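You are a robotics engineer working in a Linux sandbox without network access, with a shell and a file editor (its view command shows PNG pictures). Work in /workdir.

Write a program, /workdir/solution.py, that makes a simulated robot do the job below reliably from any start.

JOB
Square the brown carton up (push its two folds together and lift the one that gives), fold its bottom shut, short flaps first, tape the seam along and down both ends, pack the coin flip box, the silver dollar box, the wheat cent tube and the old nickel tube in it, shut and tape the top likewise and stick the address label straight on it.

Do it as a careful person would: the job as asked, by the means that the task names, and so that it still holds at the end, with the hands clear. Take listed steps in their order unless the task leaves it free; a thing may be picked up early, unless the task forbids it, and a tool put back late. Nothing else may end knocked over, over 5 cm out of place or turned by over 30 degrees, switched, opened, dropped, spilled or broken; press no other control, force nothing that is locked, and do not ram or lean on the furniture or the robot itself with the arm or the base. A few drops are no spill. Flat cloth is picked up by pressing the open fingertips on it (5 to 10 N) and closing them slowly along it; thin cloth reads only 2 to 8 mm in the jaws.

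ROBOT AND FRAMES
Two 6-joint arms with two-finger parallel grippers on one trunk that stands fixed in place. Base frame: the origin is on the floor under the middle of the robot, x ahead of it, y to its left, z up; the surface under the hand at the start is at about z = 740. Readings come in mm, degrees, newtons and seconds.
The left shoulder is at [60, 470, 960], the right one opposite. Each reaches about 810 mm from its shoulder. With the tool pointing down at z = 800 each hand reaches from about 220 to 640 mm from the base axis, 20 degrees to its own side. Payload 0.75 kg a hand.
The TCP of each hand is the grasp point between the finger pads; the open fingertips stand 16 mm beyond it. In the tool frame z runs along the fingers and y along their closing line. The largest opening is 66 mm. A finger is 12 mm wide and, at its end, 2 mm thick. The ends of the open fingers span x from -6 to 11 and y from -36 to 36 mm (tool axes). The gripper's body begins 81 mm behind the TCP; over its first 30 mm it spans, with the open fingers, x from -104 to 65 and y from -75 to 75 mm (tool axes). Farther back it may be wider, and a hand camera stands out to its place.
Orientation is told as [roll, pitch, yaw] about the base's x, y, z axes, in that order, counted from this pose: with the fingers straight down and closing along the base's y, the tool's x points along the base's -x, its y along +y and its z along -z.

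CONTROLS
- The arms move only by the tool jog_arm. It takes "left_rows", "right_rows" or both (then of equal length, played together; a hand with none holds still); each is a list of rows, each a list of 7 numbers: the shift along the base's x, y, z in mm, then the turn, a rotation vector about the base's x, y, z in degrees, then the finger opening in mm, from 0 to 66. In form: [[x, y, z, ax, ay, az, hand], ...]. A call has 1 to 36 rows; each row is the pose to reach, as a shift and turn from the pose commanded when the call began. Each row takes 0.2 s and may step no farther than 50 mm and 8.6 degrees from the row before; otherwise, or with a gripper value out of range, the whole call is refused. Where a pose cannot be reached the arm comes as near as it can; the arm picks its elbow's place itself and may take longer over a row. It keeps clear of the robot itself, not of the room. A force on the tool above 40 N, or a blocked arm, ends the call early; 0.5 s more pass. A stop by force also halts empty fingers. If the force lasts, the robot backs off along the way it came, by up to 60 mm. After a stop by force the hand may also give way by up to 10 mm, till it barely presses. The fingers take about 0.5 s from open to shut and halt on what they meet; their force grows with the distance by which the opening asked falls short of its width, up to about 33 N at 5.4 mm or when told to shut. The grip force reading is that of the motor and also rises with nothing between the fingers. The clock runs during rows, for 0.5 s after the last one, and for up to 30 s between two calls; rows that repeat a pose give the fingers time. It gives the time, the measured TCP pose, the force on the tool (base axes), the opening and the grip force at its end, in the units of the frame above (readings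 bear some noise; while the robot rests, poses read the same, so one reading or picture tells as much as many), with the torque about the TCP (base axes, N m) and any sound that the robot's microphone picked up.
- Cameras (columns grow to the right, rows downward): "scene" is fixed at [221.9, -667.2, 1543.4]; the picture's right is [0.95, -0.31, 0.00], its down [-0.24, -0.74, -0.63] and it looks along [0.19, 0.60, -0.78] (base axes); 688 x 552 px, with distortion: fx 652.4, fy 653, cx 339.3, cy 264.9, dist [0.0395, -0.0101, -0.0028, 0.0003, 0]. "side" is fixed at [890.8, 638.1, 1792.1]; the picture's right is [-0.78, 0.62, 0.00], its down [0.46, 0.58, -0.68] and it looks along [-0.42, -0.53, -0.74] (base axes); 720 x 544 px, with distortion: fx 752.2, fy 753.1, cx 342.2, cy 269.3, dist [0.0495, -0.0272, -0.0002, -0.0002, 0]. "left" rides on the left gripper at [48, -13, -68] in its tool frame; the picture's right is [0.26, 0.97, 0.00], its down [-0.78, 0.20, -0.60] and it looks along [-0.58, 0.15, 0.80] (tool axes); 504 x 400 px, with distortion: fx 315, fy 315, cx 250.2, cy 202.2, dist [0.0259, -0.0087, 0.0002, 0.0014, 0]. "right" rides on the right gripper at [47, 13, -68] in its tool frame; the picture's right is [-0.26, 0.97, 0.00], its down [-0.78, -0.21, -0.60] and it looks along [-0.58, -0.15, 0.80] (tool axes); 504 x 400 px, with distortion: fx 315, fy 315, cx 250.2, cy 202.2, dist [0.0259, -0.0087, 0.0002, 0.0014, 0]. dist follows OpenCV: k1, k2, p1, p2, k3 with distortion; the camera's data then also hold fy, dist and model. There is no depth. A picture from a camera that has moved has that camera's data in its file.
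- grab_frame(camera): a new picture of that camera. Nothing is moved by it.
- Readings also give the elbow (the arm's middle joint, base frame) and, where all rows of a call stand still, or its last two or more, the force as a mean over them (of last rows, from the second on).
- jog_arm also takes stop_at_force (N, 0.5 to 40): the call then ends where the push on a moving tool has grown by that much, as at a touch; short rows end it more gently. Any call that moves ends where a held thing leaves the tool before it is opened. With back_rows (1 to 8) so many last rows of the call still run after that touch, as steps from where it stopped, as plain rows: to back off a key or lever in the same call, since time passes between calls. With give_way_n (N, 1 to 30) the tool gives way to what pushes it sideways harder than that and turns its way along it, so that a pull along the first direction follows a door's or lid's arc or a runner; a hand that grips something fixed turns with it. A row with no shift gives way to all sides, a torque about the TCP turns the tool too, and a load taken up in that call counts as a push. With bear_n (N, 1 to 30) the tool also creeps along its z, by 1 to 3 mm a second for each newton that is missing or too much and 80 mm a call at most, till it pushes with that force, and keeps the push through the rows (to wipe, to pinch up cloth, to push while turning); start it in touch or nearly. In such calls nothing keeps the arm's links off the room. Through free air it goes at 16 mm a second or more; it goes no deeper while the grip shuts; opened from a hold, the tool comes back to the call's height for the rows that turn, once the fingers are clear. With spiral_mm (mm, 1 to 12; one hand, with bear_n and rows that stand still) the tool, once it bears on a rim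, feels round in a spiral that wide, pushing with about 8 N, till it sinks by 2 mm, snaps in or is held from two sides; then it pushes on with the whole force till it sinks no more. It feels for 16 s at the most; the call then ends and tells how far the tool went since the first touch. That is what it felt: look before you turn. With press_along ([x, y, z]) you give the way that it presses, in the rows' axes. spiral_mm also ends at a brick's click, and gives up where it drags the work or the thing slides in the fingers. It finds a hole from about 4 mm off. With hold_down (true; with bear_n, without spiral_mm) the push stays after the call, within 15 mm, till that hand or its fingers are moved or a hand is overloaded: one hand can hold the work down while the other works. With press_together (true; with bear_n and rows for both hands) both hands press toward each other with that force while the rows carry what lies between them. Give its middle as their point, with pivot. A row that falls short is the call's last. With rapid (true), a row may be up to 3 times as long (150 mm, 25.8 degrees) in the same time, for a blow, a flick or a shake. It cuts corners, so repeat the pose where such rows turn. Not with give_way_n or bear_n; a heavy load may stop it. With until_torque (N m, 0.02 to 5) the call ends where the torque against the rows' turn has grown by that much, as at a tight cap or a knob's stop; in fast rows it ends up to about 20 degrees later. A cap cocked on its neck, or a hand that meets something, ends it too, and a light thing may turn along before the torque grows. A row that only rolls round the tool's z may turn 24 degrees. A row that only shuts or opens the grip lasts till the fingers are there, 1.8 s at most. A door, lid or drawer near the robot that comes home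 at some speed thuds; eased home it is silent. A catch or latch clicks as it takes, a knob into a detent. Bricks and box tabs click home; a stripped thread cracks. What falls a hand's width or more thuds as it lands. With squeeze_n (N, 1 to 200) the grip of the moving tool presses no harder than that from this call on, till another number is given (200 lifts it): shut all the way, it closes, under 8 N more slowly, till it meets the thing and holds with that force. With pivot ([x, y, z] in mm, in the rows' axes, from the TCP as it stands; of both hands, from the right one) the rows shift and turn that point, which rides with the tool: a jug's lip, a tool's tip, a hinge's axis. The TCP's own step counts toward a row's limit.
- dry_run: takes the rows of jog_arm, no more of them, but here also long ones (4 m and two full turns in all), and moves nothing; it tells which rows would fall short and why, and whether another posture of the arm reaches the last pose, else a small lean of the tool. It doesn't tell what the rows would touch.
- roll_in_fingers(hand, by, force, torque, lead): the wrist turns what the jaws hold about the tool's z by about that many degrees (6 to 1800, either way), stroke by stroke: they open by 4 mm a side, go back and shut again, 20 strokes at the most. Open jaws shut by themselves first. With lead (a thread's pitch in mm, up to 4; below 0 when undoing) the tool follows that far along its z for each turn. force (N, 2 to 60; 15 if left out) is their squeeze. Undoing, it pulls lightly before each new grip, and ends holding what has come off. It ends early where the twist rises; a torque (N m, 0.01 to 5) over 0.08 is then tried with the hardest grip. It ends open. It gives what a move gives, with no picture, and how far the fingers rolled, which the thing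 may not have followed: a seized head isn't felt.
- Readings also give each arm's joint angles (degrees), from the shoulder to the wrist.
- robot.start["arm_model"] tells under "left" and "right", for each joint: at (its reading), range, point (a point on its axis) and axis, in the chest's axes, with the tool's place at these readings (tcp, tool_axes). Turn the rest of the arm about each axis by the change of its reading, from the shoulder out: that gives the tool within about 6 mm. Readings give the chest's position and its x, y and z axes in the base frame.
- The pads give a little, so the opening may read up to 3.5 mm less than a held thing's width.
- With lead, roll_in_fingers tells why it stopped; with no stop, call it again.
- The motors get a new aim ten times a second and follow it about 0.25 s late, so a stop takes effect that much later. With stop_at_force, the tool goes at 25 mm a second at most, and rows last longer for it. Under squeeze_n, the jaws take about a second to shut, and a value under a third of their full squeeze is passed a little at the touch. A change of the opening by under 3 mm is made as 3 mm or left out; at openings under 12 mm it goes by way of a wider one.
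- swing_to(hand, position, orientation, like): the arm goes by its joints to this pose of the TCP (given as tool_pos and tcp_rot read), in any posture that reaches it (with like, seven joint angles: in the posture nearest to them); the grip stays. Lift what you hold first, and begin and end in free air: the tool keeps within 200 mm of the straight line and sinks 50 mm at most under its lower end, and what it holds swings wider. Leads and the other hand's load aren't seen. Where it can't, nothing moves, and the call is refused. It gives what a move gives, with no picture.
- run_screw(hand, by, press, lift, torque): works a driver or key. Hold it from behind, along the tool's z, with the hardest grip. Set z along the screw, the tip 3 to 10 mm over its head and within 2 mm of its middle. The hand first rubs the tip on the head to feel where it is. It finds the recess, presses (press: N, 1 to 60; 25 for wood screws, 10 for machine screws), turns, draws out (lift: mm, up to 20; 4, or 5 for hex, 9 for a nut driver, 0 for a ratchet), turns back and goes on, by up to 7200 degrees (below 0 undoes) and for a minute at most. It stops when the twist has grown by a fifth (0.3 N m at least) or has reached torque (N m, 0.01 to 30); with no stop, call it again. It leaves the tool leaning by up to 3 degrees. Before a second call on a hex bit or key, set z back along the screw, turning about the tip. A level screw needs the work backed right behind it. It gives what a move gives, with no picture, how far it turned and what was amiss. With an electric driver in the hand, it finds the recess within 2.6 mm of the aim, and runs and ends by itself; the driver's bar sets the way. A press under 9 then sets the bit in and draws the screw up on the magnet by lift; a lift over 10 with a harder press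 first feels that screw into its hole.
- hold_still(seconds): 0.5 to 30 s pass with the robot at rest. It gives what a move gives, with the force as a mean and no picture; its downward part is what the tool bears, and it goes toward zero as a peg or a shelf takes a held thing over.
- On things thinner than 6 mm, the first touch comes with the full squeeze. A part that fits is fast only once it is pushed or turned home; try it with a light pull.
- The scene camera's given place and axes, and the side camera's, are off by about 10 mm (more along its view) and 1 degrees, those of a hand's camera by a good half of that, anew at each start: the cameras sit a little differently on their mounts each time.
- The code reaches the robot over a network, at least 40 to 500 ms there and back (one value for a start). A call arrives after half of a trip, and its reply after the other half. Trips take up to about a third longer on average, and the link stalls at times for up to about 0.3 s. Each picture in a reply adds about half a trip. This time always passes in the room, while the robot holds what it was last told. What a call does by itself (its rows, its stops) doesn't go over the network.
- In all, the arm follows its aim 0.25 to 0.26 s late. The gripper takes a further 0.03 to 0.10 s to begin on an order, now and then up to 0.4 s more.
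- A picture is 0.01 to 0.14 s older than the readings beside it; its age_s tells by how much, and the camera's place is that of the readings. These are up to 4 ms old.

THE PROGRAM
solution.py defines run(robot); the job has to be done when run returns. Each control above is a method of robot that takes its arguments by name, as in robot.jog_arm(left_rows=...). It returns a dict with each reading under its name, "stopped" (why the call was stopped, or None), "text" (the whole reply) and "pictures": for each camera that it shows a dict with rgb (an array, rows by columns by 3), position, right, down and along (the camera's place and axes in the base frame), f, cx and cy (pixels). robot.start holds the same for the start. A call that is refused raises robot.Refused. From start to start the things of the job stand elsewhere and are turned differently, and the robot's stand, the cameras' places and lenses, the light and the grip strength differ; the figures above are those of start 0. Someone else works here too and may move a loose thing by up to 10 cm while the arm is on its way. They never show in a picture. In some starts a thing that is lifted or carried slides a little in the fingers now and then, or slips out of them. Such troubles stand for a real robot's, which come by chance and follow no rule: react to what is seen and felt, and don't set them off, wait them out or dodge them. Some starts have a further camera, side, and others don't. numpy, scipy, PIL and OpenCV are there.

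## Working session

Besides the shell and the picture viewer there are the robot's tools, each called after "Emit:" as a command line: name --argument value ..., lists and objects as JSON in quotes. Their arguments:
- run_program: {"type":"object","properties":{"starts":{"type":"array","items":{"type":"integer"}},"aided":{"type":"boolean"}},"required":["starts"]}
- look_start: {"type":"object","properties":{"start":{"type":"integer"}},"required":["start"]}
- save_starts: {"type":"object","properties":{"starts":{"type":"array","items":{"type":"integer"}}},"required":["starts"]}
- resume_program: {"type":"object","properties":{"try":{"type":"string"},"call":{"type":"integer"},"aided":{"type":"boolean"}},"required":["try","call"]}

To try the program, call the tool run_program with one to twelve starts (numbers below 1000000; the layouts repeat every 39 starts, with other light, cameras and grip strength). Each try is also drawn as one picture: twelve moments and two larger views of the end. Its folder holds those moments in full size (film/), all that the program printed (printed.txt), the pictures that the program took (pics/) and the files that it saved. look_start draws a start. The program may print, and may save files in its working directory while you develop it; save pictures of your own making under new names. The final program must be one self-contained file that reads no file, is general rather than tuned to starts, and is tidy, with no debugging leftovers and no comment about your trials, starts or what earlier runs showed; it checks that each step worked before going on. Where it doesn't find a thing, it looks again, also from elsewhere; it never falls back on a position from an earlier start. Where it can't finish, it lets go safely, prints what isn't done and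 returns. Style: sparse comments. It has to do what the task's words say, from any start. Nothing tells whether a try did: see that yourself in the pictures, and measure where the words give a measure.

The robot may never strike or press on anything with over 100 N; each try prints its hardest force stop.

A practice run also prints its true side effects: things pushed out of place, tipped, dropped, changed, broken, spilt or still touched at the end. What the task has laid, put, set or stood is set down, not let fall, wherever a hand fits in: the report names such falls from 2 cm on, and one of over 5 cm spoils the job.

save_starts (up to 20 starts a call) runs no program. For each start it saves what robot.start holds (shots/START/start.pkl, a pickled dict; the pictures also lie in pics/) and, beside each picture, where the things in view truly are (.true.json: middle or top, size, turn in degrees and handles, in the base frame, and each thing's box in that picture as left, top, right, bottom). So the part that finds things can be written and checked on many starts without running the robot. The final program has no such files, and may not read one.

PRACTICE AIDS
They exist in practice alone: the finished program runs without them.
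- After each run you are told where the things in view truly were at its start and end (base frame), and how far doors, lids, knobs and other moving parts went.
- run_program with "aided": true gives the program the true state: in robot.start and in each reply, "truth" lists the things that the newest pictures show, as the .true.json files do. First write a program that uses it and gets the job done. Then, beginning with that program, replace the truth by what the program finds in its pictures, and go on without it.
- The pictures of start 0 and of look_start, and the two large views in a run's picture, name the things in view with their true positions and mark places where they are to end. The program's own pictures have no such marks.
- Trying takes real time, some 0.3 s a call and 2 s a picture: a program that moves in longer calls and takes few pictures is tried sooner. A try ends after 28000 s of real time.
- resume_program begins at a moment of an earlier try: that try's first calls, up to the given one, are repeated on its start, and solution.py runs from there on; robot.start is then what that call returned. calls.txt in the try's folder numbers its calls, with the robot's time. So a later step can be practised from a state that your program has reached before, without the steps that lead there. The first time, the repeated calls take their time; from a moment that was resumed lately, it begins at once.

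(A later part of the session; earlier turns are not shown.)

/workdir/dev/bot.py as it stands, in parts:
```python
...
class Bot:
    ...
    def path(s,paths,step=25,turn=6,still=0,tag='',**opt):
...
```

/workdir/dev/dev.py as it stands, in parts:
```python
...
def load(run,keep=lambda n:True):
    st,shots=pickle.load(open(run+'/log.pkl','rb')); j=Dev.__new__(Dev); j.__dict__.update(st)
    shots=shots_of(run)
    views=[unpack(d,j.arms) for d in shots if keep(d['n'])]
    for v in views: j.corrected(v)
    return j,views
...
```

```bash
cd /workdir && cat src/a_base.py
```

```text
"""Makes up the carton, packs it, tapes it shut and labels it. Units: mm, degrees, newtons."""
from collections import namedtuple
from contextlib import suppress

import cv2
import numpy as np
from scipy.spatial.transform import Rotation

TABLE = 740.0
DEG = np.pi / 180
X, Y, Z = np.eye(3)
NONE = np.zeros(3)


class Failed(Exception):
    """A step did not come off."""


class Slipped(Failed):
    """What a hand held has left it."""


# ---------------------------------------------------------------- geometry

def vec(*values):
    return np.array(values, float)


def norm(v):
    return np.linalg.norm(v, axis=-1)


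def unit(v):
    return v / norm(v)[..., None]


def sin(a):
    return np.sin(a * DEG)


def cos(a):
    return np.cos(a * DEG)


def wrap(a, period=360):
    return (a + period / 2) % period - period / 2


def heading(azimuth):
    return vec(cos(azimuth), sin(azimuth), 0)


def azimuth_of(v):
    return np.arctan2(v[1], v[0]) / DEG


def level(p, z=0.0):
    return vec(p[0], p[1], z)


def about(axis, angle):
    """Rotation about the x (0), y (1) or z (2) axis; the angle may be an array."""
    i, j = (axis + 1) % 3, (axis + 2) % 3
    R = np.zeros(np.shape(angle) + (3, 3))
    R[..., axis, axis] = 1
    R[..., i, i] = R[..., j, j] = cos(angle)
    R[..., j, i] = sin(angle)
    R[..., i, j] = -sin(angle)
    return R


def turned(v):
    return Rotation.from_rotvec(v, degrees=True).as_matrix()


def turn_of(R):
    return Rotation.from_matrix(R).as_rotvec(degrees=True)


def pointing(z, y):
    """Tool axes with the fingers along z, closing along y."""
    z = unit(z)
    y = unit(y - z * (z @ y))
    return np.stack([np.cross(y, z), y, z], 1)


def leaning(azimuth, tilt, spin=0):
    """Tool axes with the fingers tilted from straight down toward an azimuth."""
    return about(2, azimuth) @ about(1, 180 - tilt) @ about(2, spin)


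Block = namedtuple('Block', 'centre axes half')


def block(foot, azimuth, size):
    """An upright cuboid, given by the middle of its underside."""
    return Block(foot + size[2] / 2 * Z, about(2, azimuth), vec(*size) / 2)


# ---------------------------------------------------------------- arms

DOWN = leaning(0, 0)
OPEN = 66.0
TIP = vec(-5, 0, 16)
RANGES = np.array([(-175, 175), (-104, 70), (20, 178), (-175, 175), (6, 126), (-175, 175)], float)
UPPER_ARM, FOREARM, HAND = vec(60, 0, 300), 300.0, 200.0
SAG = vec(.13, .13, .1, .65, .42, 1.8)  # degrees for each N m of the arm's own weight
GIVE = vec(.76, .21, .21, .9, .43, 2)  # degrees for each N m that the tool is to exert
MOST_GIVE = 6.5  # degrees at the shoulder; much more counts as a blocked arm
STICTION = vec(.07, .14, .1, .12, .14, .18)
PARKED = {'left': vec(-8, -9, 89, -3, 85, 70), 'right': vec(-17, -27, 116, 13, 70, -110)}
FINGER_BALLS = 10
NOTHING = np.zeros((0, 4))

# A pose of the tool with its opening and the force (or force and torque) that it is to exert.
Way = namedtuple('Way', 'p R width push', defaults=(None, NONE))


def touch(point, R, width=0, push=NONE, tip=TIP):
    return Way(point - R @ tip, R, width, push)


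def leading_tip(R):
    """The higher corner of the shut fingers' end, which goes ahead when they lean."""
    return vec(1 + 6 * np.sign(R[2, 0]), 0, 16)


def shifted(way, by, **changes):
    return way._replace(p=way.p + by, **changes)


def wrench(push):
    return np.r_[push, np.zeros(6 - len(push))]


def slack(q):
    """Degrees left to the nearest joint limit or singular posture."""
    if q is None:
        return -99.0
    return min((q - RANGES[:, 0]).min(), (RANGES[:, 1] - q).min())


class Arm:
    def __init__(self, name, side, reply):
        self.name, self.side = name, side
        self.shoulder = vec(60, 470 * side, 960)
        self.mirror = vec(-side, 1, 1, -side, 1, -side)
        self.offset = np.zeros(6)  # true less read joint angles
        self.held, self.grasped = NOTHING, 0  # balls round what is carried, in tool axes, and its width
        self.width = OPEN
        self.idle = True  # free to make room for the other arm
        self.take(reply)
        self.rest_here()

    def take(self, reply):
        self.opening = reply[self.name + '_width']
        self.read_pose = (vec(*reply[self.name + '_tool_pos']),
                          Rotation.from_euler('xyz', reply[self.name + '_tcp_rot'], degrees=True).as_matrix() @ DOWN)
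        q = np.delete(reply[self.name + '_joint angles'], 2) * self.mirror
        finer = self.solve(*self.read_pose)
        self.read = finer if finer is not None and abs(finer - q).max() < 0.4 else q

    def rest_here(self):
        self.sense, self.trim, self.push = np.zeros((3, 6))
        self.goal, self.sent = self.q, self.aim(self.q, self.sense, self.push)
        self.in_step = False  # whether the commanded pose is known exactly

    @property
    def q(self):
        return self.read + self.offset

    @property
    def pose(self):
        return self.links(self.q)[:2]

    @property
    def way(self):
        return Way(*self.links(self.goal)[:2], self.width, self.push)

    @property
    def tip(self):
        p, R = self.pose
        return p + R @ leading_tip(R)

    def links(self, q):
        """Tool point, tool axes, elbow, wrist and joint axes for one or many postures."""
        R, axes = np.eye(3), []
        for joint, axis in enumerate((2, 1, 1, 2, 1, 2)):
            R = R @ about(axis, q[..., joint])
            axes.append(R[..., axis])
            if joint == 1:
                elbow = self.shoulder + R @ UPPER_ARM
        wrist = elbow + FOREARM * axes[3]
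        return wrist + HAND * axes[5], R, elbow, wrist, np.array(axes)

    def solve(self, p, R):
        w = p - HAND * R[:, 2] - self.shoulder
        upper, crank = norm(UPPER_ARM), np.arctan2(UPPER_ARM[0], UPPER_ARM[2]) / DEG
        c = (w @ w - upper ** 2 - FOREARM ** 2) / (2 * upper * FOREARM)
        if abs(c) > 1:
            return None
        elbow = np.arccos(c) / DEG
        rise = (np.arctan2(norm(w[:2]), w[2]) - np.arctan2(FOREARM * sin(elbow), upper + FOREARM * c)) / DEG
        M = (about(2, azimuth_of(w)) @ about(1, rise + elbow)).T @ R
        return vec(azimuth_of(w), rise - crank, elbow + crank, azimuth_of(M[:, 2]),
                   np.arccos(np.clip(M[2, 2], -1, 1)) / DEG, azimuth_of(vec(-M[2, 0], M[2, 1])))

    def weight(self, q):
        """Torques of the arm's own weight on its joints."""
        _, R, elbow, wrist, axes = self.links(q)
        pivots = np.array([self.shoulder] * 2 + [elbow] + [wrist] * 3)
        masses = ((1, .8, self.shoulder + .68 * (elbow - self.shoulder)), (2, .8, elbow + .35 * (wrist - elbow)),
                  (3, .12, elbow + .85 * (wrist - elbow)), (4, .3, wrist + 40 * R[:, 2]),
                  (5, .75, wrist + R @ vec(-12, 0, 100)))
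        return sum((np.arange(6) <= joint) * (np.cross(at - pivots, -9.81e-3 * kg * Z) * axes).sum(1)
                   for joint, kg, at in masses)

    def aim(self, q, sense, push):
        """What to command so that the soft, sticky joints come to q while the tool exerts a push."""
        p, _, elbow, wrist, axes = self.links(q)
        exerted = (np.cross(axes, p - np.array([self.shoulder] * 2 + [elbow] + [wrist] * 3)) @ push[:3]
                   + axes @ push[3:]) / 1000
        weight = self.weight(q)
        friction = STICTION + .07 * abs(weight) * vec(0, 1, 1, 0, 0, 0)
        given = GIVE * exerted / max(1, abs(GIVE * exerted)[0] / MOST_GIVE)
        return q + self.trim - self.offset - SAG * weight + given + sense * friction

    def balls(self, q, width, loaded=True):
        """Centres and radii of balls that cover the fingers, the hand, its load and the arm."""
        fingers = [(x, s * (width / 2 + y), z, r) for s in (-1, 1) for x, y, z, r in
                   ((1, 1, 10, 7), (2, 3, -5, 11), (1, 6, -25, 18), (-14, 10, -52, 18), (16, 10, -52, 18))]
        body = [(0, s * (width / 2 + 14), -74, 22) for s in (-1, 1)]
        body += [(x, y, -97, 21) for x in (-10, 10) for y in (-60, -30, 0, 30, 60)]
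        body += [(-13, 0, -125, 32), (-86, -6, -125, 30), (-86, 6, -125, 30), (-55, 0, -132, 22),
                 (53, -13 * self.side, -92, 16), (0, 0, -160, 36), (0, 0, -200, 38)]
        local = np.vstack([fingers, body, self.held[:None if loaded else 0]])
        p, R, elbow, wrist, _ = self.links(q)
        along = vec(0, .2, .4, .6, .8)[:, None]
        centres = [p[..., None, :] + local[:, :3] @ np.swapaxes(R, -1, -2),
                   elbow[..., None, :] + along * (wrist - elbow)[..., None, :],
                   self.shoulder + (along + .1) * (elbow - self.shoulder)[..., None, :]]
        return np.concatenate(centres, -2), np.r_[local[:, 3], 52, 46, 40, 36, 38, [44] * 5]


class Rig:
    """Both arms, and the blocks that they have to keep clear of."""

    def __init__(self, robot):
        self.robot = robot
        self.left, self.right = Arm('left', 1, robot.start), Arm('right', -1, robot.start)
        self.arms = (self.left, self.right)
        self.heard = ''
        self.chance = np.random.default_rng(0)
        self.things = {'table': [block(vec(600, 0, TABLE - 200), 0, (1200, 2400, 200))],
                       'room': [block(vec(-50, 0, 635), 0, (450, 1300, 200)),
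                                block(vec(400, -1000, 600), 0, (1600, 360, 1200))]}

    def call(self, control, **arguments):
        try:
            reply = getattr(self.robot, control)(**arguments)
        except self.robot.Refused as refusal:
            raise Failed(f'{control} was refused: {refusal}')
        if 'left_tool_pos' in reply:
            for arm in self.arms:
                arm.take(reply)
        self.heard += reply.get('heard') or ''
        return reply

    def other(self, arm):
        return self.right if arm is self.left else self.left

    def gaps(self, points, ignore=()):
        """Signed distance from each point to the nearest thing."""
        centre, axes, half = map(np.array, zip(*[b for name, blocks in self.things.items() if name not in ignore
                                                 for b in blocks]))
        local = (points @ np.hstack(axes)).reshape(points.shape[:-1] + (-1, 3)) - (centre[:, None] @ axes)[:, 0]
        d = abs(local) - half
        return (norm(np.maximum(d, 0)) + np.minimum(d.max(-1), 0)).min(-1)

    def room(self, arm, postures, width, ignore=(), fingers=True, alone=False):
        """Least distance from the arm to anything else, for each posture."""
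        centres, radii = arm.balls(postures, width)
        free = (self.gaps(centres, ignore) - radii)[:, 0 if fingers else FINGER_BALLS:-5].min(1)
        return free if alone else np.minimum(free, self.apart(arm, postures) - 20)

    def apart(self, arm, postures):
        """Least distance to the other arm, for each posture."""
        other = self.other(arm)
        (centres, radii), (theirs, sizes) = arm.balls(postures, arm.width), other.balls(other.goal, other.width)
        return (norm(centres[..., None, :] - theirs) - sizes - radii[:, None]).min((1, 2))

    def ease(self, arm, ways, ignore=('carton',), fingers=False, held=NOTHING):
        """How comfortably a run of poses can be taken: 1 with room to spare, under 0 not at all."""
        postures = [arm.solve(w.p, w.R) for w in ways]
        least = min(slack(q) for q in postures)
        if least < 0:
            return max(least / 20 - 0.5, -1)
        postures = np.array(postures)
        whirl = max((abs(a - b).max() - norm(turn_of(v.R @ w.R.T)) for a, b, v, w in zip(postures, postures[1:], ways, ways[1:])), default=0)
        if whirl > 100:
            return -1.0
        kept, arm.held = arm.held, held
        room = self.room(arm, postures, max(w.width or 0 for w in ways), ignore, fingers, alone=True).min()
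        arm.held = kept
        return min(1, least / 10, (postures[:, 2].min() - 22) / 25, room / 20, (110 - whirl) / 40)

    def route(self, arm, target):
        """Postures to pass through on a free way to the target."""
        ends = np.array([arm.goal, target])
        at_ends = self.room(arm, ends, arm.width) - 2

        def spare(stops):
            legs = zip([arm.goal] + stops, stops + [target])
            q = np.vstack([np.linspace(a, b, int(abs(a - b)[:3].max() / 2 + abs(a - b)[3:].max() / 6) + 2)
                           for a, b in legs])
            gone = np.r_[0, np.cumsum(norm(np.diff(arm.links(q)[0], axis=0)))]
            wanted = np.minimum(25, np.minimum(at_ends[0] + gone / 4, at_ends[1] + (gone[-1] - gone) / 4))
            return (self.room(arm, q, arm.width) - wanted).min()

        def raised(q, by):
            p, R = arm.links(q)[:2]
            return arm.solve(p + by * Z, R)

        tries = [[]] + [[raised(ends.mean(0), by)] for by in (60, 130)]
        tries += [[raised(arm.goal, a), raised(target, b)] for a in (50, 120) for b in (50, 120)]
        best, most = [], -np.inf
        for n in range(700):
            if n < len(tries):
                stops = tries[n]
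            else:
                base = best if len(best) == 2 and n % 2 else np.linspace(*ends, 4)[1:3] - vec(0, 20, 0, 0, 0, 0)
                spread = vec(12, 12, 15, 30, 20, 40) * self.chance.uniform(0.2, 1.3)
                stops = [q + spread * self.chance.normal(size=6) for q in base]
            if all(slack(q) > 0 for q in stops):
                margin = spare(stops)
                if margin > most:
                    best, most = stops, margin
                if margin >= 0:
                    break
        if most < -15:
            raise Failed(f'no free way for the {arm.name} arm')
        return best + [target]

    def travel(self, arm, way, rest=0):
        """Goes to a pose through free air."""
        target = way if isinstance(way, np.ndarray) else arm.solve(way.p, way.R)
        if slack(target) < 0:
            raise Failed(f'the {arm.name} arm cannot reach that far')
        if self.other(arm).idle and self.apart(arm, target[None]) < 100:
            self.park(self.other(arm))
        arm.trim = np.zeros(6)
        self.play({arm: self.joint_steps(arm, self.route(arm, target))}, rest)
        if not arm.in_step or norm(arm.pose[0] - arm.way.p) > 9 or abs(arm.q - arm.goal).max() > 20:
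            self.swing(arm, arm.goal)

    def park(self, *arms):
        for arm in arms or self.arms:
            if abs(arm.goal - PARKED[arm.name]).max() > 1:
                self.travel(arm, PARKED[arm.name], rest=2)
            arm.idle = True

    def joint_steps(self, arm, stops):
        steps = []
        for a, b in zip([arm.goal] + stops, stops):
            p, R = arm.links(np.linspace(a, b, 21))[:2]
            turn = norm(turn_of(R[1:] @ np.swapaxes(R[:-1], 1, 2))).max()
            n = int(max(abs(a - b).max() / 8, 20 * turn / 7, 20 * norm(np.diff(p, axis=0)).max() / 35)) + 1
            steps += [(q, arm.width, np.zeros(6)) for q in np.linspace(a, b, n + 1)[1:]]
        return steps

    def move(self, arm, *ways, **options):
        self.move_both({arm: ways}, **options)

    def move_both(self, runs, step=25, turn=6, rest=1, **options):
        """Goes in straight lines from pose to pose, the arms in step with each other."""
        steps = {arm: [] for arm in runs}
        at = {arm: arm.way for arm in runs}
        for ways in zip(*runs.values()):
            to = {arm: Way(w.p, w.R, at[arm].width if w.width is None else w.width, wrench(w.push))
                  for arm, w in zip(runs, ways)}
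            n = int(max(max(norm(b.p - a.p) / step, norm(turn_of(b.R @ a.R.T)) / turn, norm((b.push - a.push)[:3]) / 3)
                        for a, b in zip(at.values(), to.values())) + 0.999) or 1
            for arm in runs:
                a, b = at[arm], to[arm]
                for k in np.arange(1, n + 1) / n:
                    q = arm.solve(a.p + k * (b.p - a.p), turned(k * turn_of(b.R @ a.R.T)) @ a.R)
                    if slack(q) < -3 or abs(q - (steps[arm][-1][0] if steps[arm] else arm.goal)).max() > 90:
                        raise Failed(f'the {arm.name} arm cannot follow that line')
                    steps[arm].append((q, b.width, a.push + k * (b.push - a.push)))
            at = to
        self.play(steps, rest, **options)

    def grip(self, arm, width, **options):
        self.move(arm, arm.way._replace(width=width), rest=2, **options)
        return arm.opening

    def play(self, steps, rest=0, **options):
        """Sends rows of (posture, opening, push), split so that none is too long."""
        count = max(map(len, steps.values())) + rest
        last = {arm: (arm.goal, arm.sense, arm.sent) for arm in steps}
        rows = []
        for i in range(count):
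            row, parts = {}, 1
            for arm, run in steps.items():
                q, width, push = run[min(i, len(run) - 1)]
                sense = np.clip(last[arm][1] + (q - last[arm][0]) / 0.15, -1, 1)
                row[arm] = (q, sense, arm.aim(q, sense, push), width, push)
                p, R = arm.links(np.array([last[arm][2], row[arm][2]]))[:2]
                longest = max(norm(p[1] - p[0]) / 45, norm(turn_of(R[1] @ R[0].T)) / 8, abs(q - last[arm][0]).max() / 12)
                parts = max(parts, int(longest) + 1)
            for k in np.arange(1, parts + 1) / parts:
                rows.append({arm: (*r[:2], last[arm][2] + k * (r[2] - last[arm][2]), *r[3:]) for arm, r in row.items()})
            last = row
        for first in range(0, len(rows), 36):
            batch = rows[first:first + 36]
            arguments = {}
            for arm in steps:
                p, R = arm.links(np.array([arm.sent] + [row[arm][2] for row in batch]))[:2]
                widths = [row[arm][3] for row in batch]
                arguments[arm.name + '_rows'] = np.c_[p[1:] - p[0], turn_of(R[1:] @ R[0].T), widths].tolist()
            resting = {arm: arm.read for arm in self.arms if arm not in steps}
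            reply = self.call('jog_arm', **arguments, **options)
            for arm in steps:
                arm.goal, arm.sense, arm.sent, arm.width, arm.push = batch[-1][arm]
                arm.idle = False
            try:
                self.check(reply, list(steps))
            finally:
                for arm in resting if reply['stopped'] else ():
                    self.press_on(arm, resting[arm])

    def press_on(self, arm, read):
        """A stop of one arm also sets the other one's command back to where that stood."""
        arm.sent, arm.in_step = read, False
        if arm.push.any():
            self.play({arm: [(arm.goal, arm.width, arm.push)]}, rest=1)

    def check(self, reply, arms):
        """Raises if a move was stopped or fell short, or if a hand has lost its load."""
        stopped = reply['stopped'] or ''
        for arm in arms if 'out of reach' in reply['text'] else ():
            arm.in_step = False
        short = 'out of reach' in reply['text'] and any(norm(arm.pose[0] - arm.way.p) > 15 for arm in arms)
        emptied = [arm for arm in arms if len(arm.held) and (arm.opening < arm.grasped / 2 - 2
                                                              or 'left the tool' in stopped and arm.name in stopped)]
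        for arm in arms if stopped or short else ():
            arm.rest_here()
            if arm.opening > arm.width + 5 and not len(arm.held):
                arm.width = arm.opening
        for arm in emptied:
            arm.held = NOTHING
        if emptied:
            raise Slipped('the load has slipped out of the fingers')
        if stopped or short:
            raise Failed(stopped or 'the arm fell short of its way')

    def swing(self, arm, q):
        """A short move by the joints, after which the commanded pose is known exactly."""
        sense, push = np.sign(q - arm.goal), np.zeros(6)
        sent = arm.aim(q, sense, push)
        p, R = arm.links(sent)[:2]
        self.call('swing_to', hand=arm.name, position=p.tolist(), like=np.insert(sent * arm.mirror, 2, 0).tolist(),
                  orientation=Rotation.from_matrix(R @ DOWN).as_euler('xyz', degrees=True).tolist())
        arm.goal, arm.sense, arm.sent, arm.push, arm.in_step = q, sense, sent, push, True

    def settle(self, arm):
        """Takes out what is left between the wanted and the measured pose."""
        for _ in range(3):
            p, R = arm.pose
            if norm(p - arm.way.p) < 2.5 and norm(turn_of(R @ arm.way.R.T)) < 1.5:
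                return
            short = arm.goal - arm.q
            arm.trim = np.clip(arm.trim + 0.7 * short, -2, 2)
            arm.sense = np.clip(arm.sense + short / 0.3, -1, 1)
            self.play({arm: [(arm.goal, arm.width, arm.push)]}, rest=1)
```

```bash
cd /workdir && sed -n '/SAVED 3 /,$p' runs/113_start152/out.txt | cut -c1-230 | head -14; echo; sed -n '/SAVED 3 /,$p' runs/113_start154/out.txt | cut -c1-230 | head -12; echo;  sed -n '/SAVED 3 /,$p' runs/113_start161/out.txt | cut -c1-230 | head -8; echo; grep -h "^#[0-9]* \(coin\|silver\|wheat\|old\)\|N #[0-9]* \(coin\|silver\|wheat\|old\)" runs/11[13]_start*/out.txt | wc -l; cat src/b_see.py | sed -n 1,110p
```

```text
SAVED 3 call 228 t 562.7 == 3 turn_over done, real 54
#233 coin flip box [318.8 412.6  77.3 747.8  70.   54.   40. ] m44 err [-6.2  1.6  0.3 -0.2] 
  grip l 41.4 32.9N #242 coin flip box [312.7 384.7  -7.  744.1  70.   54.   40. ] m20 err [-11.3   7.7  81.   -3.9] 
#248 coin flip box [325.5 379.6  90.8 749.7  70.   54.   40. ] m27 err [ 1.5  2.6 -1.2  1.7] 
  TROUBLE pack_good the coin flip box is not between the fingers
#258 box [ 430.8 -138.8  123.9   87.8   -0.2   -4.3    0.2   -3.8] m26 true l-0(2,0,0) r0(5,-0,0) n1(3,2,0) f-0(3,-1,0)
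#263 coin flip box [311.6 380.8  94.4 756.9  70.   54.   40. ] m21 err [-12.4   3.8   2.4   8.9] 
#269 coin flip box [322.6 380.2  92.5 754.8  70.   54.   40. ] m24 err [-1.4  3.2  0.5  6.8] 
  TROUBLE pack_good the coin flip box has been moved
#279 box [ 430.7 -138.8  123.8   87.3   -0.    -2.5    1.5   -3.6] m26 true l-0(2,0,0) r0(5,-0,0) n1(3,2,0) f-0(3,-1,0)
#284 coin flip box [311.4 379.9  94.3 757.8  70.   54.   40. ] m23 err [-12.6   2.9   2.3   9.8] 
  grip l 38.5 32.5N #290 coin flip box [305.2 380.6  96.1 756.9  70.   54.   40. ] m21 err [-12.8   3.6   4.1   8.9] 
  TROUBLE pack_good the coin flip box is not between the fingers
#303 box [ 430.6 -138.7  123.8   87.6    0.2   -2.8   -0.    -3.3] m26 true l-0(2,0,0) r0(5,-0,0) n1(3,2,0) f-0(3,-1,0)

SAVED 3 call 246 t 628.9 == 3 turn_over done, real 57
#251 coin flip box [370.8 294.2  71.7 747.3  70.   54.   40. ] m41 err [-1.2  2.2 -0.3 -0.7] 
  grip l 52.2 33.1N #265 coin flip box [312.   49.1  59.5 740.7  70.   54.   40. ] m46 err [-1.   1.1 -0.5  0.7] 
#271 coin flip box [296.8 -12.5  60.7 740.2  70.   54.   40. ] m38 err [-0.2  1.5  0.7  0.2] 
#277 coin flip box [297.2 -12.7  61.4 739.6  70.   54.   40. ] m39 err [ 0.2  1.3  1.4 -0.4] 
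  TROUBLE pack_good the coin flip box is not between the fingers
#290 box [ 424.9 -158.4  125.3   86.3    1.8   -5.9   -0.3   -2.9] m27 true l-0(2,2,0) r0(6,-1,0) n1(3,2,0) f0(4,-2,0)
#295 coin flip box [296.3 -13.4  60.5 737.6  70.   54.   40. ] m45 err [-0.7  0.6  0.5 -2.4] 
  grip l 52.2 32.6N #310 coin flip box [313.4  49.7  59.5 740.1  70.   54.   40. ] m44 err [-1.6  1.7 -0.5  0.1] 
  grip r 52.2 32.7N   check box [ 425.6 -158.6  125.8   86.5    1.1   -5.3   -0.5   -2.6] 23.159817
  shows coin flip box [np.int64(245)]
#327 silver dollar box [459.  264.9  72.7 750.2  54.   54.   26. ] m29 err [0.  0.9 0.7 2.2] 

SAVED 3 call 234 t 603.0 == 3 turn_over done, real 55
#240 coin flip box [468.3 114.9  91.9 748.3  70.   54.   40. ] m36 err [-5.7 -1.1 -0.1  0.3] 
#241 STOP stopped in row 9 (left hand): the force on the tool passed its limit at 40 N (the readings are from after the stop); the commanded pose is now the mea
  TROUBLE pack_good stopped in row 9 (left hand): the force on the tool passed its limit at 40 N (the readings are from after the stop); the commanded pose is now the measured one
#255 box [ 432.  -152.5  123.6   88.5   -0.7   -2.6    1.8   -3.7] m23 true l-0(2,-7,0) r0(6,-8,0) n0(5,-5,0) f1(3,-9,0)
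#260 coin flip box [468.1 114.5  91.9 748.3  70.   54.   40. ] m36 err [-5.9 -1.5 -0.1  0.3] 
  grip l 52.4 28.9N #278 coin flip box [304.7  21.1   0.3 739.8  70.   54.   40. ] m46 err [-6.3  1.1  0.3 -0.2] 
  grip r 52.4 29.2N   check box [ 434.1 -150.1  124.9   89.9    1.5   -3.1    1.8    0.3] 22.056871

229
# ---------------------------------------------------------------- cameras

class View:
    """An undistorted picture, where it was taken from, and where the arms were."""

    BINS = 12

    def __init__(self, name, picture, rig):
        self.name = name
        self.K = np.array([[picture['f'], 0, picture['cx']], [0, picture.get('fy', picture['f']), picture['cy']], [0, 0, 1]])
        self.rgb = cv2.undistort(np.ascontiguousarray(picture['rgb']), self.K, vec(*picture.get('dist', [0] * 5)))
        self.size = vec(*self.rgb.shape[1::-1])
        self.arm = next((arm for arm in rig.arms if arm.name == name), None)
        self.postures = {arm: (arm.read, arm.opening) for arm in rig.arms}
        u, _, v = np.linalg.svd(np.stack([picture[k] for k in ('right', 'down', 'along')], 1))
        self.base = self.arm.read_pose if self.arm else (vec(*picture['position']), np.eye(3))
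        self.mount = (picture['position'] - self.base[0]) @ self.base[1], self.base[1].T @ u @ v
        self.eye, self.axes = self.placed(np.zeros(12))
        self.wood = vec(190, 145, 100)
        self.cache = {}

    def placed(self, fix):
        """The camera's pose, given six joint offsets and the shift and turn of its mount."""
        p, R = self.arm.links(self.postures[self.arm][0] + fix[:6])[:2] if self.arm else self.base
        return p + R @ (self.mount[0] + fix[6:9]), R @ turned(fix[9:]) @ self.mount[1]

    def pixels(self, points):
        """Columns and rows of points; those outside the picture fall on its border."""
        y = (points - self.eye) @ (self.axes @ self.K.T)
        uv = np.where(y[..., 2:] > 20, y[..., :2] / np.maximum(y[..., 2:], 20), 0)
        uv = np.rint(np.clip(uv, 0, self.size - 1)).astype(np.int32)
        return uv[..., 1], uv[..., 0]

    @property
    def clear(self):
        """Pixels that no arm covers."""
        if 'clear' not in self.cache:
            mask = np.zeros(self.rgb.shape[:2], np.uint8)
            mask[6:-6, 6:-6] = 1
            for arm, (read, opening) in self.postures.items():
                if arm is self.arm:
                    p, R = arm.links(read + arm.offset)[:2]
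                    for s in (-1, 1):
                        corners = [(x, s * (opening / 2 + y), z) for xs, ys, z in FINGER_OUTLINE for x in xs for y in ys]
                        y = (p + np.array(corners) @ R.T - self.eye) @ (self.axes @ self.K.T)
                        cv2.fillConvexPoly(mask, cv2.convexHull((y[:, :2] / np.maximum(y[:, 2:], 3)).astype(np.int32)), 0)
                    continue
                centres, radii = arm.balls(read + arm.offset, opening, loaded=False)
                for y, r in zip((centres - self.eye) @ (self.axes @ self.K.T), radii):
                    if y[2] > r:
                        cv2.circle(mask, (y[:2] / y[2]).astype(int).tolist(), int(r * self.K[0, 0] / y[2]), 0, -1)
            self.cache['clear'] = cv2.erode(mask, np.ones((5, 5)))
        return self.cache['clear']

    def edges(self, blur):
        """How much more clearly than usual an edge runs through each pixel, in each of BINS directions."""
        if blur not in self.cache:
            image = cv2.GaussianBlur(np.log(self.rgb + np.float32(20)), (0, 0), 0.9) @ CONTRASTS
            gx, gy = (cv2.Sobel(image, cv2.CV_32F, 1 - i, i, scale=1 / 8) for i in (0, 1))
            xx, xy, yy = (gx * gx).sum(2), (gx * gy).sum(2), (gy * gy).sum(2)
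            normals = [(float(sin(a)), float(cos(a))) for a in np.arange(self.BINS) * 180 / self.BINS]
            across = [np.sqrt(np.maximum(s * s * xx - 2 * s * c * xy + c * c * yy, 0)) for s, c in normals]
            grain, maps = np.median(across[0]), []
            for i, e in enumerate(across):
                sharp = np.maximum(e - 1.5 * across[i - self.BINS // 2] - 0.6 * cv2.GaussianBlur(e, (0, 0), 3) - 0.5 * grain, 0)
                sharp = 100 * sharp / (sharp + 0.008)
                maps.append((sharp - cv2.blur(sharp, (25, 25)) - 2) * self.clear)
            self.cache.update({b: np.array([blurred(m * b ** 0.5, b) for m in maps]) for b in (1, 2, 4)})
        return self.cache[blur]

    def colour(self, name, blur):
        """How much of a colour there is round each pixel, from -25 to 75."""
        if (name, blur) not in self.cache:
            smooth = cv2.GaussianBlur(self.rgb, (0, 0), 0.8) / self.wood.astype(np.float32)
            mask = (COLOURS[name](*np.moveaxis(smooth, 2, 0)) * np.float32(100) - 25) * self.clear
            self.cache[name, blur] = blurred(mask, blur + 0.5)
        return self.cache[name, blur]


def blurred(image, blur):
    """A blurred map as bytes, and at half size from a blur of 2 on."""
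    if blur >= 2:
        image, blur = cv2.resize(image, [(n + 1) // 2 for n in image.shape[::-1]], interpolation=cv2.INTER_AREA), blur / 2
    return np.clip(np.rint(cv2.GaussianBlur(image, (0, 0), blur)), -127, 127).astype(np.int8)


FINGER_OUTLINE = (((-7, 9), (-1, 3), 17), ((-13, 15), (-1, 9), -10), ((-31, 33), (-1, 23), -50))
CONTRASTS = np.array([[.33, 1, .5], [.34, -1, .5], [.33, 0, -1]], np.float32)
# Red, green and blue are taken relative to those of the table.
COLOURS = {'yellow': lambda r, g, b: (g > 1.15 * b) & (g > 0.97 * r) & (g > 0.55),
           'purple': lambda r, g, b: (b > 1.6 * g) & (r > 0.97 * g) & (b > 0.5),
           'blue': lambda r, g, b: (b > 2.25 * r) & (b > 1.5 * g) & (g > 1.15 * r) & (b > 0.6),
           'red': lambda r, g, b: (r > 1.4 * g) & (b > 0.85 * g) & (b < 1.9 * g) & (r > 0.45),
           'orange': lambda r, g, b: (r > 1.15 * g) & (b < 0.75 * g) & (r > 0.35),
           'plain': lambda r, g, b: ~COLOURS['orange'](r, g, b),
           'white': lambda r, g, b: (b > 1.3 * r) & (r > 0.75) & (g > r),
           'green': lambda r, g, b: (g > 1.15 * r) & (b < 1.35 * g) & (g < 0.95),
           'black': lambda r, g, b: (r < 0.55) & (g < 0.65)}


def feature_tracks(views):
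    """Points seen in three or more views, as arrays of view, point and ray."""
    sift = cv2.SIFT_create(1500, contrastThreshold=0.015)
    rays, marks = [], []
    for view in views:
        keys, d = sift.detectAndCompute(cv2.cvtColor(view.rgb, cv2.COLOR_RGB2GRAY), view.clear)
        rays.append((np.array([k.pt for k in keys]) - 0.25 - view.K[:2, 2]) / np.diag(view.K)[:2])
        marks.append(np.sqrt(d / d.sum(1, keepdims=True)))
    parent = {}
```

```bash
cd /workdir && sed -n 110,202p src/b_see.py; ls tools dev
```

```text
    def root(key):
        while parent.setdefault(key, key) != key:
            key = parent[key]
        return key

    for i, a in enumerate(views):
        for j, b in enumerate(views[:i]):
            alike = marks[i] @ marks[j].T
            best, rows = alike.argmax(1), np.arange(len(alike))
            second, first = np.sqrt(np.maximum(1 - np.partition(alike, -2, 1)[:, -2:], 0)).T
            ra = unit(np.c_[rays[i], np.ones(len(best))] @ a.axes.T)
            rb = unit(np.c_[rays[j][best], np.ones(len(best))] @ b.axes.T)
            skew = abs(np.cross(ra, rb) @ unit(a.eye - b.eye + 1e-6))
            good = np.flatnonzero((first < 0.78 * second) & (alike.argmax(0)[best] == rows) & (skew < 0.13))
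            if len(good) >= 14:
                agree = cv2.findEssentialMat(rays[i][good], rays[j][best[good]], np.eye(3), cv2.RANSAC, 0.999, 0.004)[1]
                if agree is not None and agree.sum() >= 12:
                    for k in good[agree[:, 0] > 0]:
                        parent[root((i, k))] = root((j, best[k]))
    groups = {}
    for key in parent:
        groups.setdefault(root(key), []).append(key)
    tracks = [t for t in groups.values() if 3 <= len(t) == len({i for i, _ in t})]
    if len(tracks) < 80:
        raise Failed('too little is seen to calibrate the cameras')
    return [np.array(a) for a in zip(*[(i, n, rays[i][k]) for n, track in enumerate(tracks) for i, k in track])]


def calibrate(views, tracks, tops=()):
    """Bundle adjustment for each camera's joint offsets and mount; tops are points of known height."""
    cam, point, ray = tracks
    names = sorted({v.name for v in views})
    slots = [slice(12 * names.index(v.name), 12 * names.index(v.name) + 12) for v in views]
    hand, fixed = (1, .25, .3, 2.2, 1.1, 1.6, 4, 4, 4, .6, .6, .6), (0,) * 6 + (12, 12, 12, 1, 1, 1)
    doubt = np.concatenate([hand if name in ('left', 'right') else fixed for name in names]) ** 2
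    wobble = np.concatenate([vec(.6, .6, .6, .1, .1, .1) * (1 if v.arm else .1) for v in views]) ** 2
    focal = np.array([v.K[0, 0] for v in views])[cam]
    eyes, axes = np.array([v.eye for v in views]), np.array([v.axes for v in views])
    fix, count, n = np.zeros(len(doubt)), point.max() + 1, 6 * len(views)

    def summed(index, size, values):
        total = np.zeros((size,) + values.shape[1:])
        np.add.at(total, index, values)
        return total

    def apart(a, b):
        return np.r_[a[0] - b[0], turn_of(a[1] @ b[1].T)]

    d = unit(np.einsum('nij,nj->ni', axes[cam], np.c_[ray, np.ones(len(ray))]))
    off_ray = np.eye(3) - d[:, :, None] * d[:, None, :]
    points = np.linalg.solve(summed(point, count, off_ray) + 1e-7 * np.eye(3),
                             summed(point, count, off_ray @ eyes[cam][..., None]))[..., 0]
    near = (abs(points - vec(550, -100, 830)) < vec(500, 800, 280)).all(1)
    for turn in range(32):
        if turn % 4 == 0:
            slope, at = np.zeros((n, len(fix))), fix
            model = [v.placed(fix[s]) for v, s in zip(views, slots)]
            for i, (v, s) in enumerate(zip(views, slots)):
                slope[6 * i:6 * i + 6, s] = np.transpose([apart(v.placed(fix[s] + e), model[i]) for e in np.eye(12) / 10]) * 10
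            prior = np.linalg.inv(slope * doubt @ slope.T + np.diag(wobble))
        stray = np.concatenate([apart(pose, m) for pose, m in zip(zip(eyes, axes), model)]) + slope @ at
        fix = doubt * (slope.T @ prior @ stray)
        d = points[point] - eyes[cam]
        y = np.einsum('nji,nj->ni', axes[cam], d)
        depth = np.maximum(y[:, 2:], 30)
        error = (y[:, :2] / depth - ray) * focal[:, None]
        weight = (4 * near[point] / (1 + (norm(error) / max(0.7, 30 * 0.7 ** turn)) ** 2))[:, None, None]
        by_point = (np.swapaxes(axes[cam], 1, 2)[:, :2] - (y[:, :2] / depth)[..., None] * axes[cam][:, None, :, 2])
        by_point *= (focal[:, None] / depth)[..., None]
        by_cam = np.concatenate([-by_point, np.cross(by_point, d[:, None]) * DEG], 2)
        cam_t, point_t = np.swapaxes(weight * by_cam, 1, 2), np.swapaxes(weight * by_point, 1, 2)
        own_point = summed(point, count, point_t @ by_point) + 1e-4 * np.eye(3)
        pull = summed(point, count, point_t @ error[..., None])[..., 0]
        for top in tops if turn > 16 else ():
            on = (norm((points - top)[:, :2]) < 30) & (abs(points[:, 2] - top[2]) < 8)
            own_point[on, 2, 2] += 0.5
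            pull[on, 2] += 0.5 * (points[on, 2] - top[2])
        loose = np.linalg.inv(own_point)
        mixed = np.zeros((len(views), 6, count, 3))
        mixed[cam, :, point] = cam_t @ by_point
        mixed = mixed.reshape(n, count, 3)
        passed = np.einsum('api,pij->apj', mixed, loose).reshape(n, -1)
        normal = prior - passed @ mixed.reshape(n, -1).T
        for i, own in enumerate(summed(cam, len(views), cam_t @ by_cam)):
            normal[6 * i:6 * i + 6, 6 * i:6 * i + 6] += own
        step = -np.linalg.solve(normal, summed(cam, len(views), cam_t @ error[..., None]).ravel()
                                + prior @ stray - passed @ pull.ravel())
        points -= np.clip(np.einsum('pij,pj->pi', loose, pull + np.tensordot(step, mixed, 1)), -30, 30)
        eyes, axes = eyes + step.reshape(-1, 6)[:, :3], turned(step.reshape(-1, 6)[:, 3:]) @ axes
    good = (norm(error) < 1.5) & near[point]
    support = {name: sum(good[cam == i].sum() for i, v in enumerate(views) if v.name == name) for name in names}
    return {name: fix[12 * i:12 * i + 12] for i, name in enumerate(names) if support[name] >= 25}
dev:
__pycache__
bot.py
dev.py
exp_tape.py
fold.py
gun.py
kin.py
layouts.pkl
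openx.py
slow.py
sol.py
st_a.pkl
st_b.pkl
st_c.pkl
st_d.pkl
st_d0.pkl
st_e.pkl
st_f.pkl
st_g.pkl
st_g1.pkl
st_h.pkl
st_i.pkl
st_j.pkl
st_k.pkl
st_k2.pkl
st_l.pkl
st_m.pkl
st_m2.pkl
st_n.pkl
st_o.pkl
st_p.pkl
st_q.pkl
st_r.pkl
st_r1.pkl
st_r2.pkl
st_r3.pkl
st_s.pkl
st_s1.pkl
st_s2.pkl
st_s3.pkl
st_s4.pkl
st_t.pkl
st_u.pkl
tapex.py
x1.py

tools:
ba.py
brief.sh
build.py
crop.py
design.py
dry.py
ends.py
fake.py
fakeall.sh
final.py
fitarm.py
full.sh
gunview.py
hand.py
heard.py
kp.py
lay.py
layouts.py
mont.py
mosaic.py
o.sh
o2.sh
ortho.py
pm.py
res.sh
rests.py
shots.py
show.py
sub.py
tfind.py
tplan.py
track.py
w.py
ws.py
```

```bash
cd /workdir && python3 tools/shots.py 113_start152 232 238 && cp v/a.jpg v/b.jpg; cat tools/shots.py; sed -n 228,244p runs/113_start152/calls.txt | cut -c1-120
```

```text
"""shots.py run n1 n2 ...: montage of logged pictures"""
import sys; sys.path.insert(0,'/workdir/dev')
import os; os.chdir('/tmp')
from dev import *
ims=[]
for arg in sys.argv[1:]:
    if 'start' in arg: S=shots_of('/workdir/runs/'+arg); continue
    n,*crop=arg.split(':'); d=min(S,key=lambda d:abs(d['n']-int(n))); im=cv2.imdecode(d['rgb'],1)
    if crop: x,y,w=map(int,crop[0].split(',')); im=im[y:y+w*4//5,x:x+w]
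    im=cv2.resize(im,(500,400),interpolation=cv2.INTER_CUBIC); cv2.putText(im,f"{d['n']} {d['name']}",(4,14),0,.5,(255,255,0),1); ims.append(im)
while len(ims)%3: ims.append(0*ims[0])
cv2.imwrite('/workdir/v/a.jpg',np.vstack([np.hstack(ims[i:i+3]) for i in range(0,len(ims),3)])[...,::-1])
228 563.1 s grab_frame
229 577.0 s jog_arm
230 578.0 s jog_arm
231 578.1 s grab_frame
232 578.2 s grab_frame
233 578.4 s grab_frame
234 582.2 s jog_arm
235 583.2 s jog_arm
236 584.2 s jog_arm
237 585.2 s jog_arm
238 586.5 s jog_arm
239 589.0 s jog_arm
240 589.0 s grab_frame
241 589.2 s grab_frame
242 589.3 s grab_frame
243 596.2 s jog_arm
244 596.3 s grab_frame
```

```bash
cd /workdir && python3 tools/shots.py 113_start152 231 240 244 113_start161 238 113_start153 338 344; cat > /tmp/t2.py <<'E'
import sys,os; sys.path.insert(0,'/workdir/dev'); os.chdir('/tmp')
from dev import *
import glob
for d in sorted(glob.glob('/workdir/runs/11[13]_start*')):
    st=pickle.load(open(d+'/st_0.pkl','rb'))
    print(d[-12:],*[k[0]+str(np.round(v[:12] if k in('left','right') else v[6:],1)) for k,v in st['fixes'].items() if k in ('left','right')])
E
python3 /tmp/t2.py
```

```text
111_start138 l[-0.8 -0.  -0.4  0.7 -1.1  3.8 -4.2  5.   4.8  0.1  0.2  0.5] r[-1.2  0.1 -0.4  1.8  2.  -0.5 -6.2  2.5 -1.8 -0.2  0.1 -0.1]
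111_start140 l[ 0.4 -0.  -0.   0.2  2.6 -0.1  5.   3.3 -3.7 -0.4 -0.1 -0.1] r[ 1.1  0.2 -0.3 -2.2  1.1  0.9  1.1  4.3 -8.6  0.7  0.7  0.1]
111_start141 l[-0.4  0.1 -0.4  1.3  0.8 -0.9 -0.7  8.7 10.  -0.3 -0.2 -0.3] r[-0.1 -0.1  0.   0.2  0.3  2.3 -1.7 -4.7  7.  -0.1  0.   0.4]
111_start142 l[-1.7  0.2 -0.4  2.4 -2.1  4.6  0.9  3.6  5.4 -0.1 -0.1  0.6] r[ 0.1  0.3 -0.3 -2.6  1.3 -1.7 -4.   3.3  0.9  0.5 -0.8 -0.3]
111_start143 l[ 0.8  0.1 -0.2 -3.3 -1.4  1.9  3.9  0.7 -1.9  0.5  0.3  0.2] r[ 0.2  0.1  0.1 -1.7 -0.1  0.4 -3.1 -3.1  3.   0.3  0.1  0.1]
111_start144 l[ 0.4 -0.1 -0.2 -2.9 -1.4  0.4 -2.9 -6.1  3.8  0.3  0.1  0.2] r[ 1.   0.3  0.1 -4.8  0.6 -2.1 -5.8  0.8 10.2  0.1  0.4 -0.3]
111_start145 l[ 0.6  0.1 -0.7 -1.7 -0.3 -2.4  5.   0.9  5.8 -0.   0.2 -0.4] r[ 0.8  0.1 -0.2 -2.4 -1.6  1.4  0.3 -1.  -1.5  0.  -0.8  0.2]
111_start146 l[-0.3 -0.3  0.3  1.3 -2.7 -2.8 -5.4 -1.3  6.5  0.2 -0.4 -0.4] r[-0.9 -0.3  0.3  3.1 -2.9  3.6  2.2 -5.3  6.1  0.2 -0.2  0.6]
111_start147 l[ -1.    0.3  -0.4   3.7   0.9  -0.9 -14.9   5.7  18.8   0.2   0.1  -0.2] r[ 0.8  0.1 -0.1 -1.5 -0.5  0.5  2.9 -3.2 -5.8  0.7 -0.4  0.2]
113_start148 l[-0.3 -0.2  0.1 -0.4  0.   1.1 -2.5  2.8  1.2  0.2 -0.   0.1] r[-0.3 -0.1  0.2 -0.6  2.3 -1.6 -5.1  3.8 -4.  -0.3  0.8 -0.3]
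113_start149 l[-0.1 -0.  -0.  -1.5  0.3 -0.6  9.5 -3.5 -5.7  0.3 -0.5 -0.1] r[-1.6  0.  -0.   2.9  3.2 -0.7 -1.4 -2.7 -1.9  0.  -0.6 -0. ]
113_start150 l[ 1.5  0.   0.1 -2.5  2.3 -0.9  2.6  1.4  1.   0.4  0.1 -0.2] r[  1.    0.2   0.2  -0.5  -2.3  -1.6   6.7   1.  -13.   -0.5  -0.1  -0.2]
113_start151 l[ 0.1  0.1 -0.3  0.5  1.8  1.4 -4.8  2.9  9.4 -0.4  0.6  0.2] r[ 0.5  0.2 -0.4 -1.1  0.8 -0.3  2.5 -1.7 -1.1 -0.3  0.5 -0. ]
113_start152 l[ 1.3  0.  -0.4 -2.2  3.   1.1 -9.2 -0.  10.4 -0.1  0.2  0.2] r[ 1.3  0.1 -0.  -2.2 -1.   1.   1.6  2.2 -9.8  0.4  0.1  0.1]
113_start153 l[-0.4 -0.1  0.5  1.5  1.6  1.1 -5.8  0.4 -0.  -0.1  0.1  0.2] r[ 0.5 -0.1  0.3 -0.6  1.   0.8 -7.4  3.8  7.8 -0.4  0.5 -0. ]
113_start154 l[ 0.3  0.1 -0.4  0.2  1.4  0.1 -1.4  2.9 -1.2 -0.1 -0.4 -0. ] r[ 1.5 -0.1  0.1 -3.2 -0.8  1.3  4.1  3.7  2.4 -0.4  0.8  0.1]
113_start157 l[ -1.6   0.2  -0.5   2.8  -0.3  -2.4 -12.6  -2.    6.3  -0.1  -0.1  -0.2] r[-2.  -0.2  0.2  4.   1.7 -0.2 -1.5 -4.6 -2.4  0.4 -0.6  0.1]
113_start161 l[ 0.2  0.2 -0.3 -0.8  1.7 -0.1 -1.2  1.6 -0.1  0.4  0.4 -0. ] r[-1.2 -0.   0.3  2.9  1.8  2.5 -0.8  2.3  3.8  0.1  0.   0.3]
```

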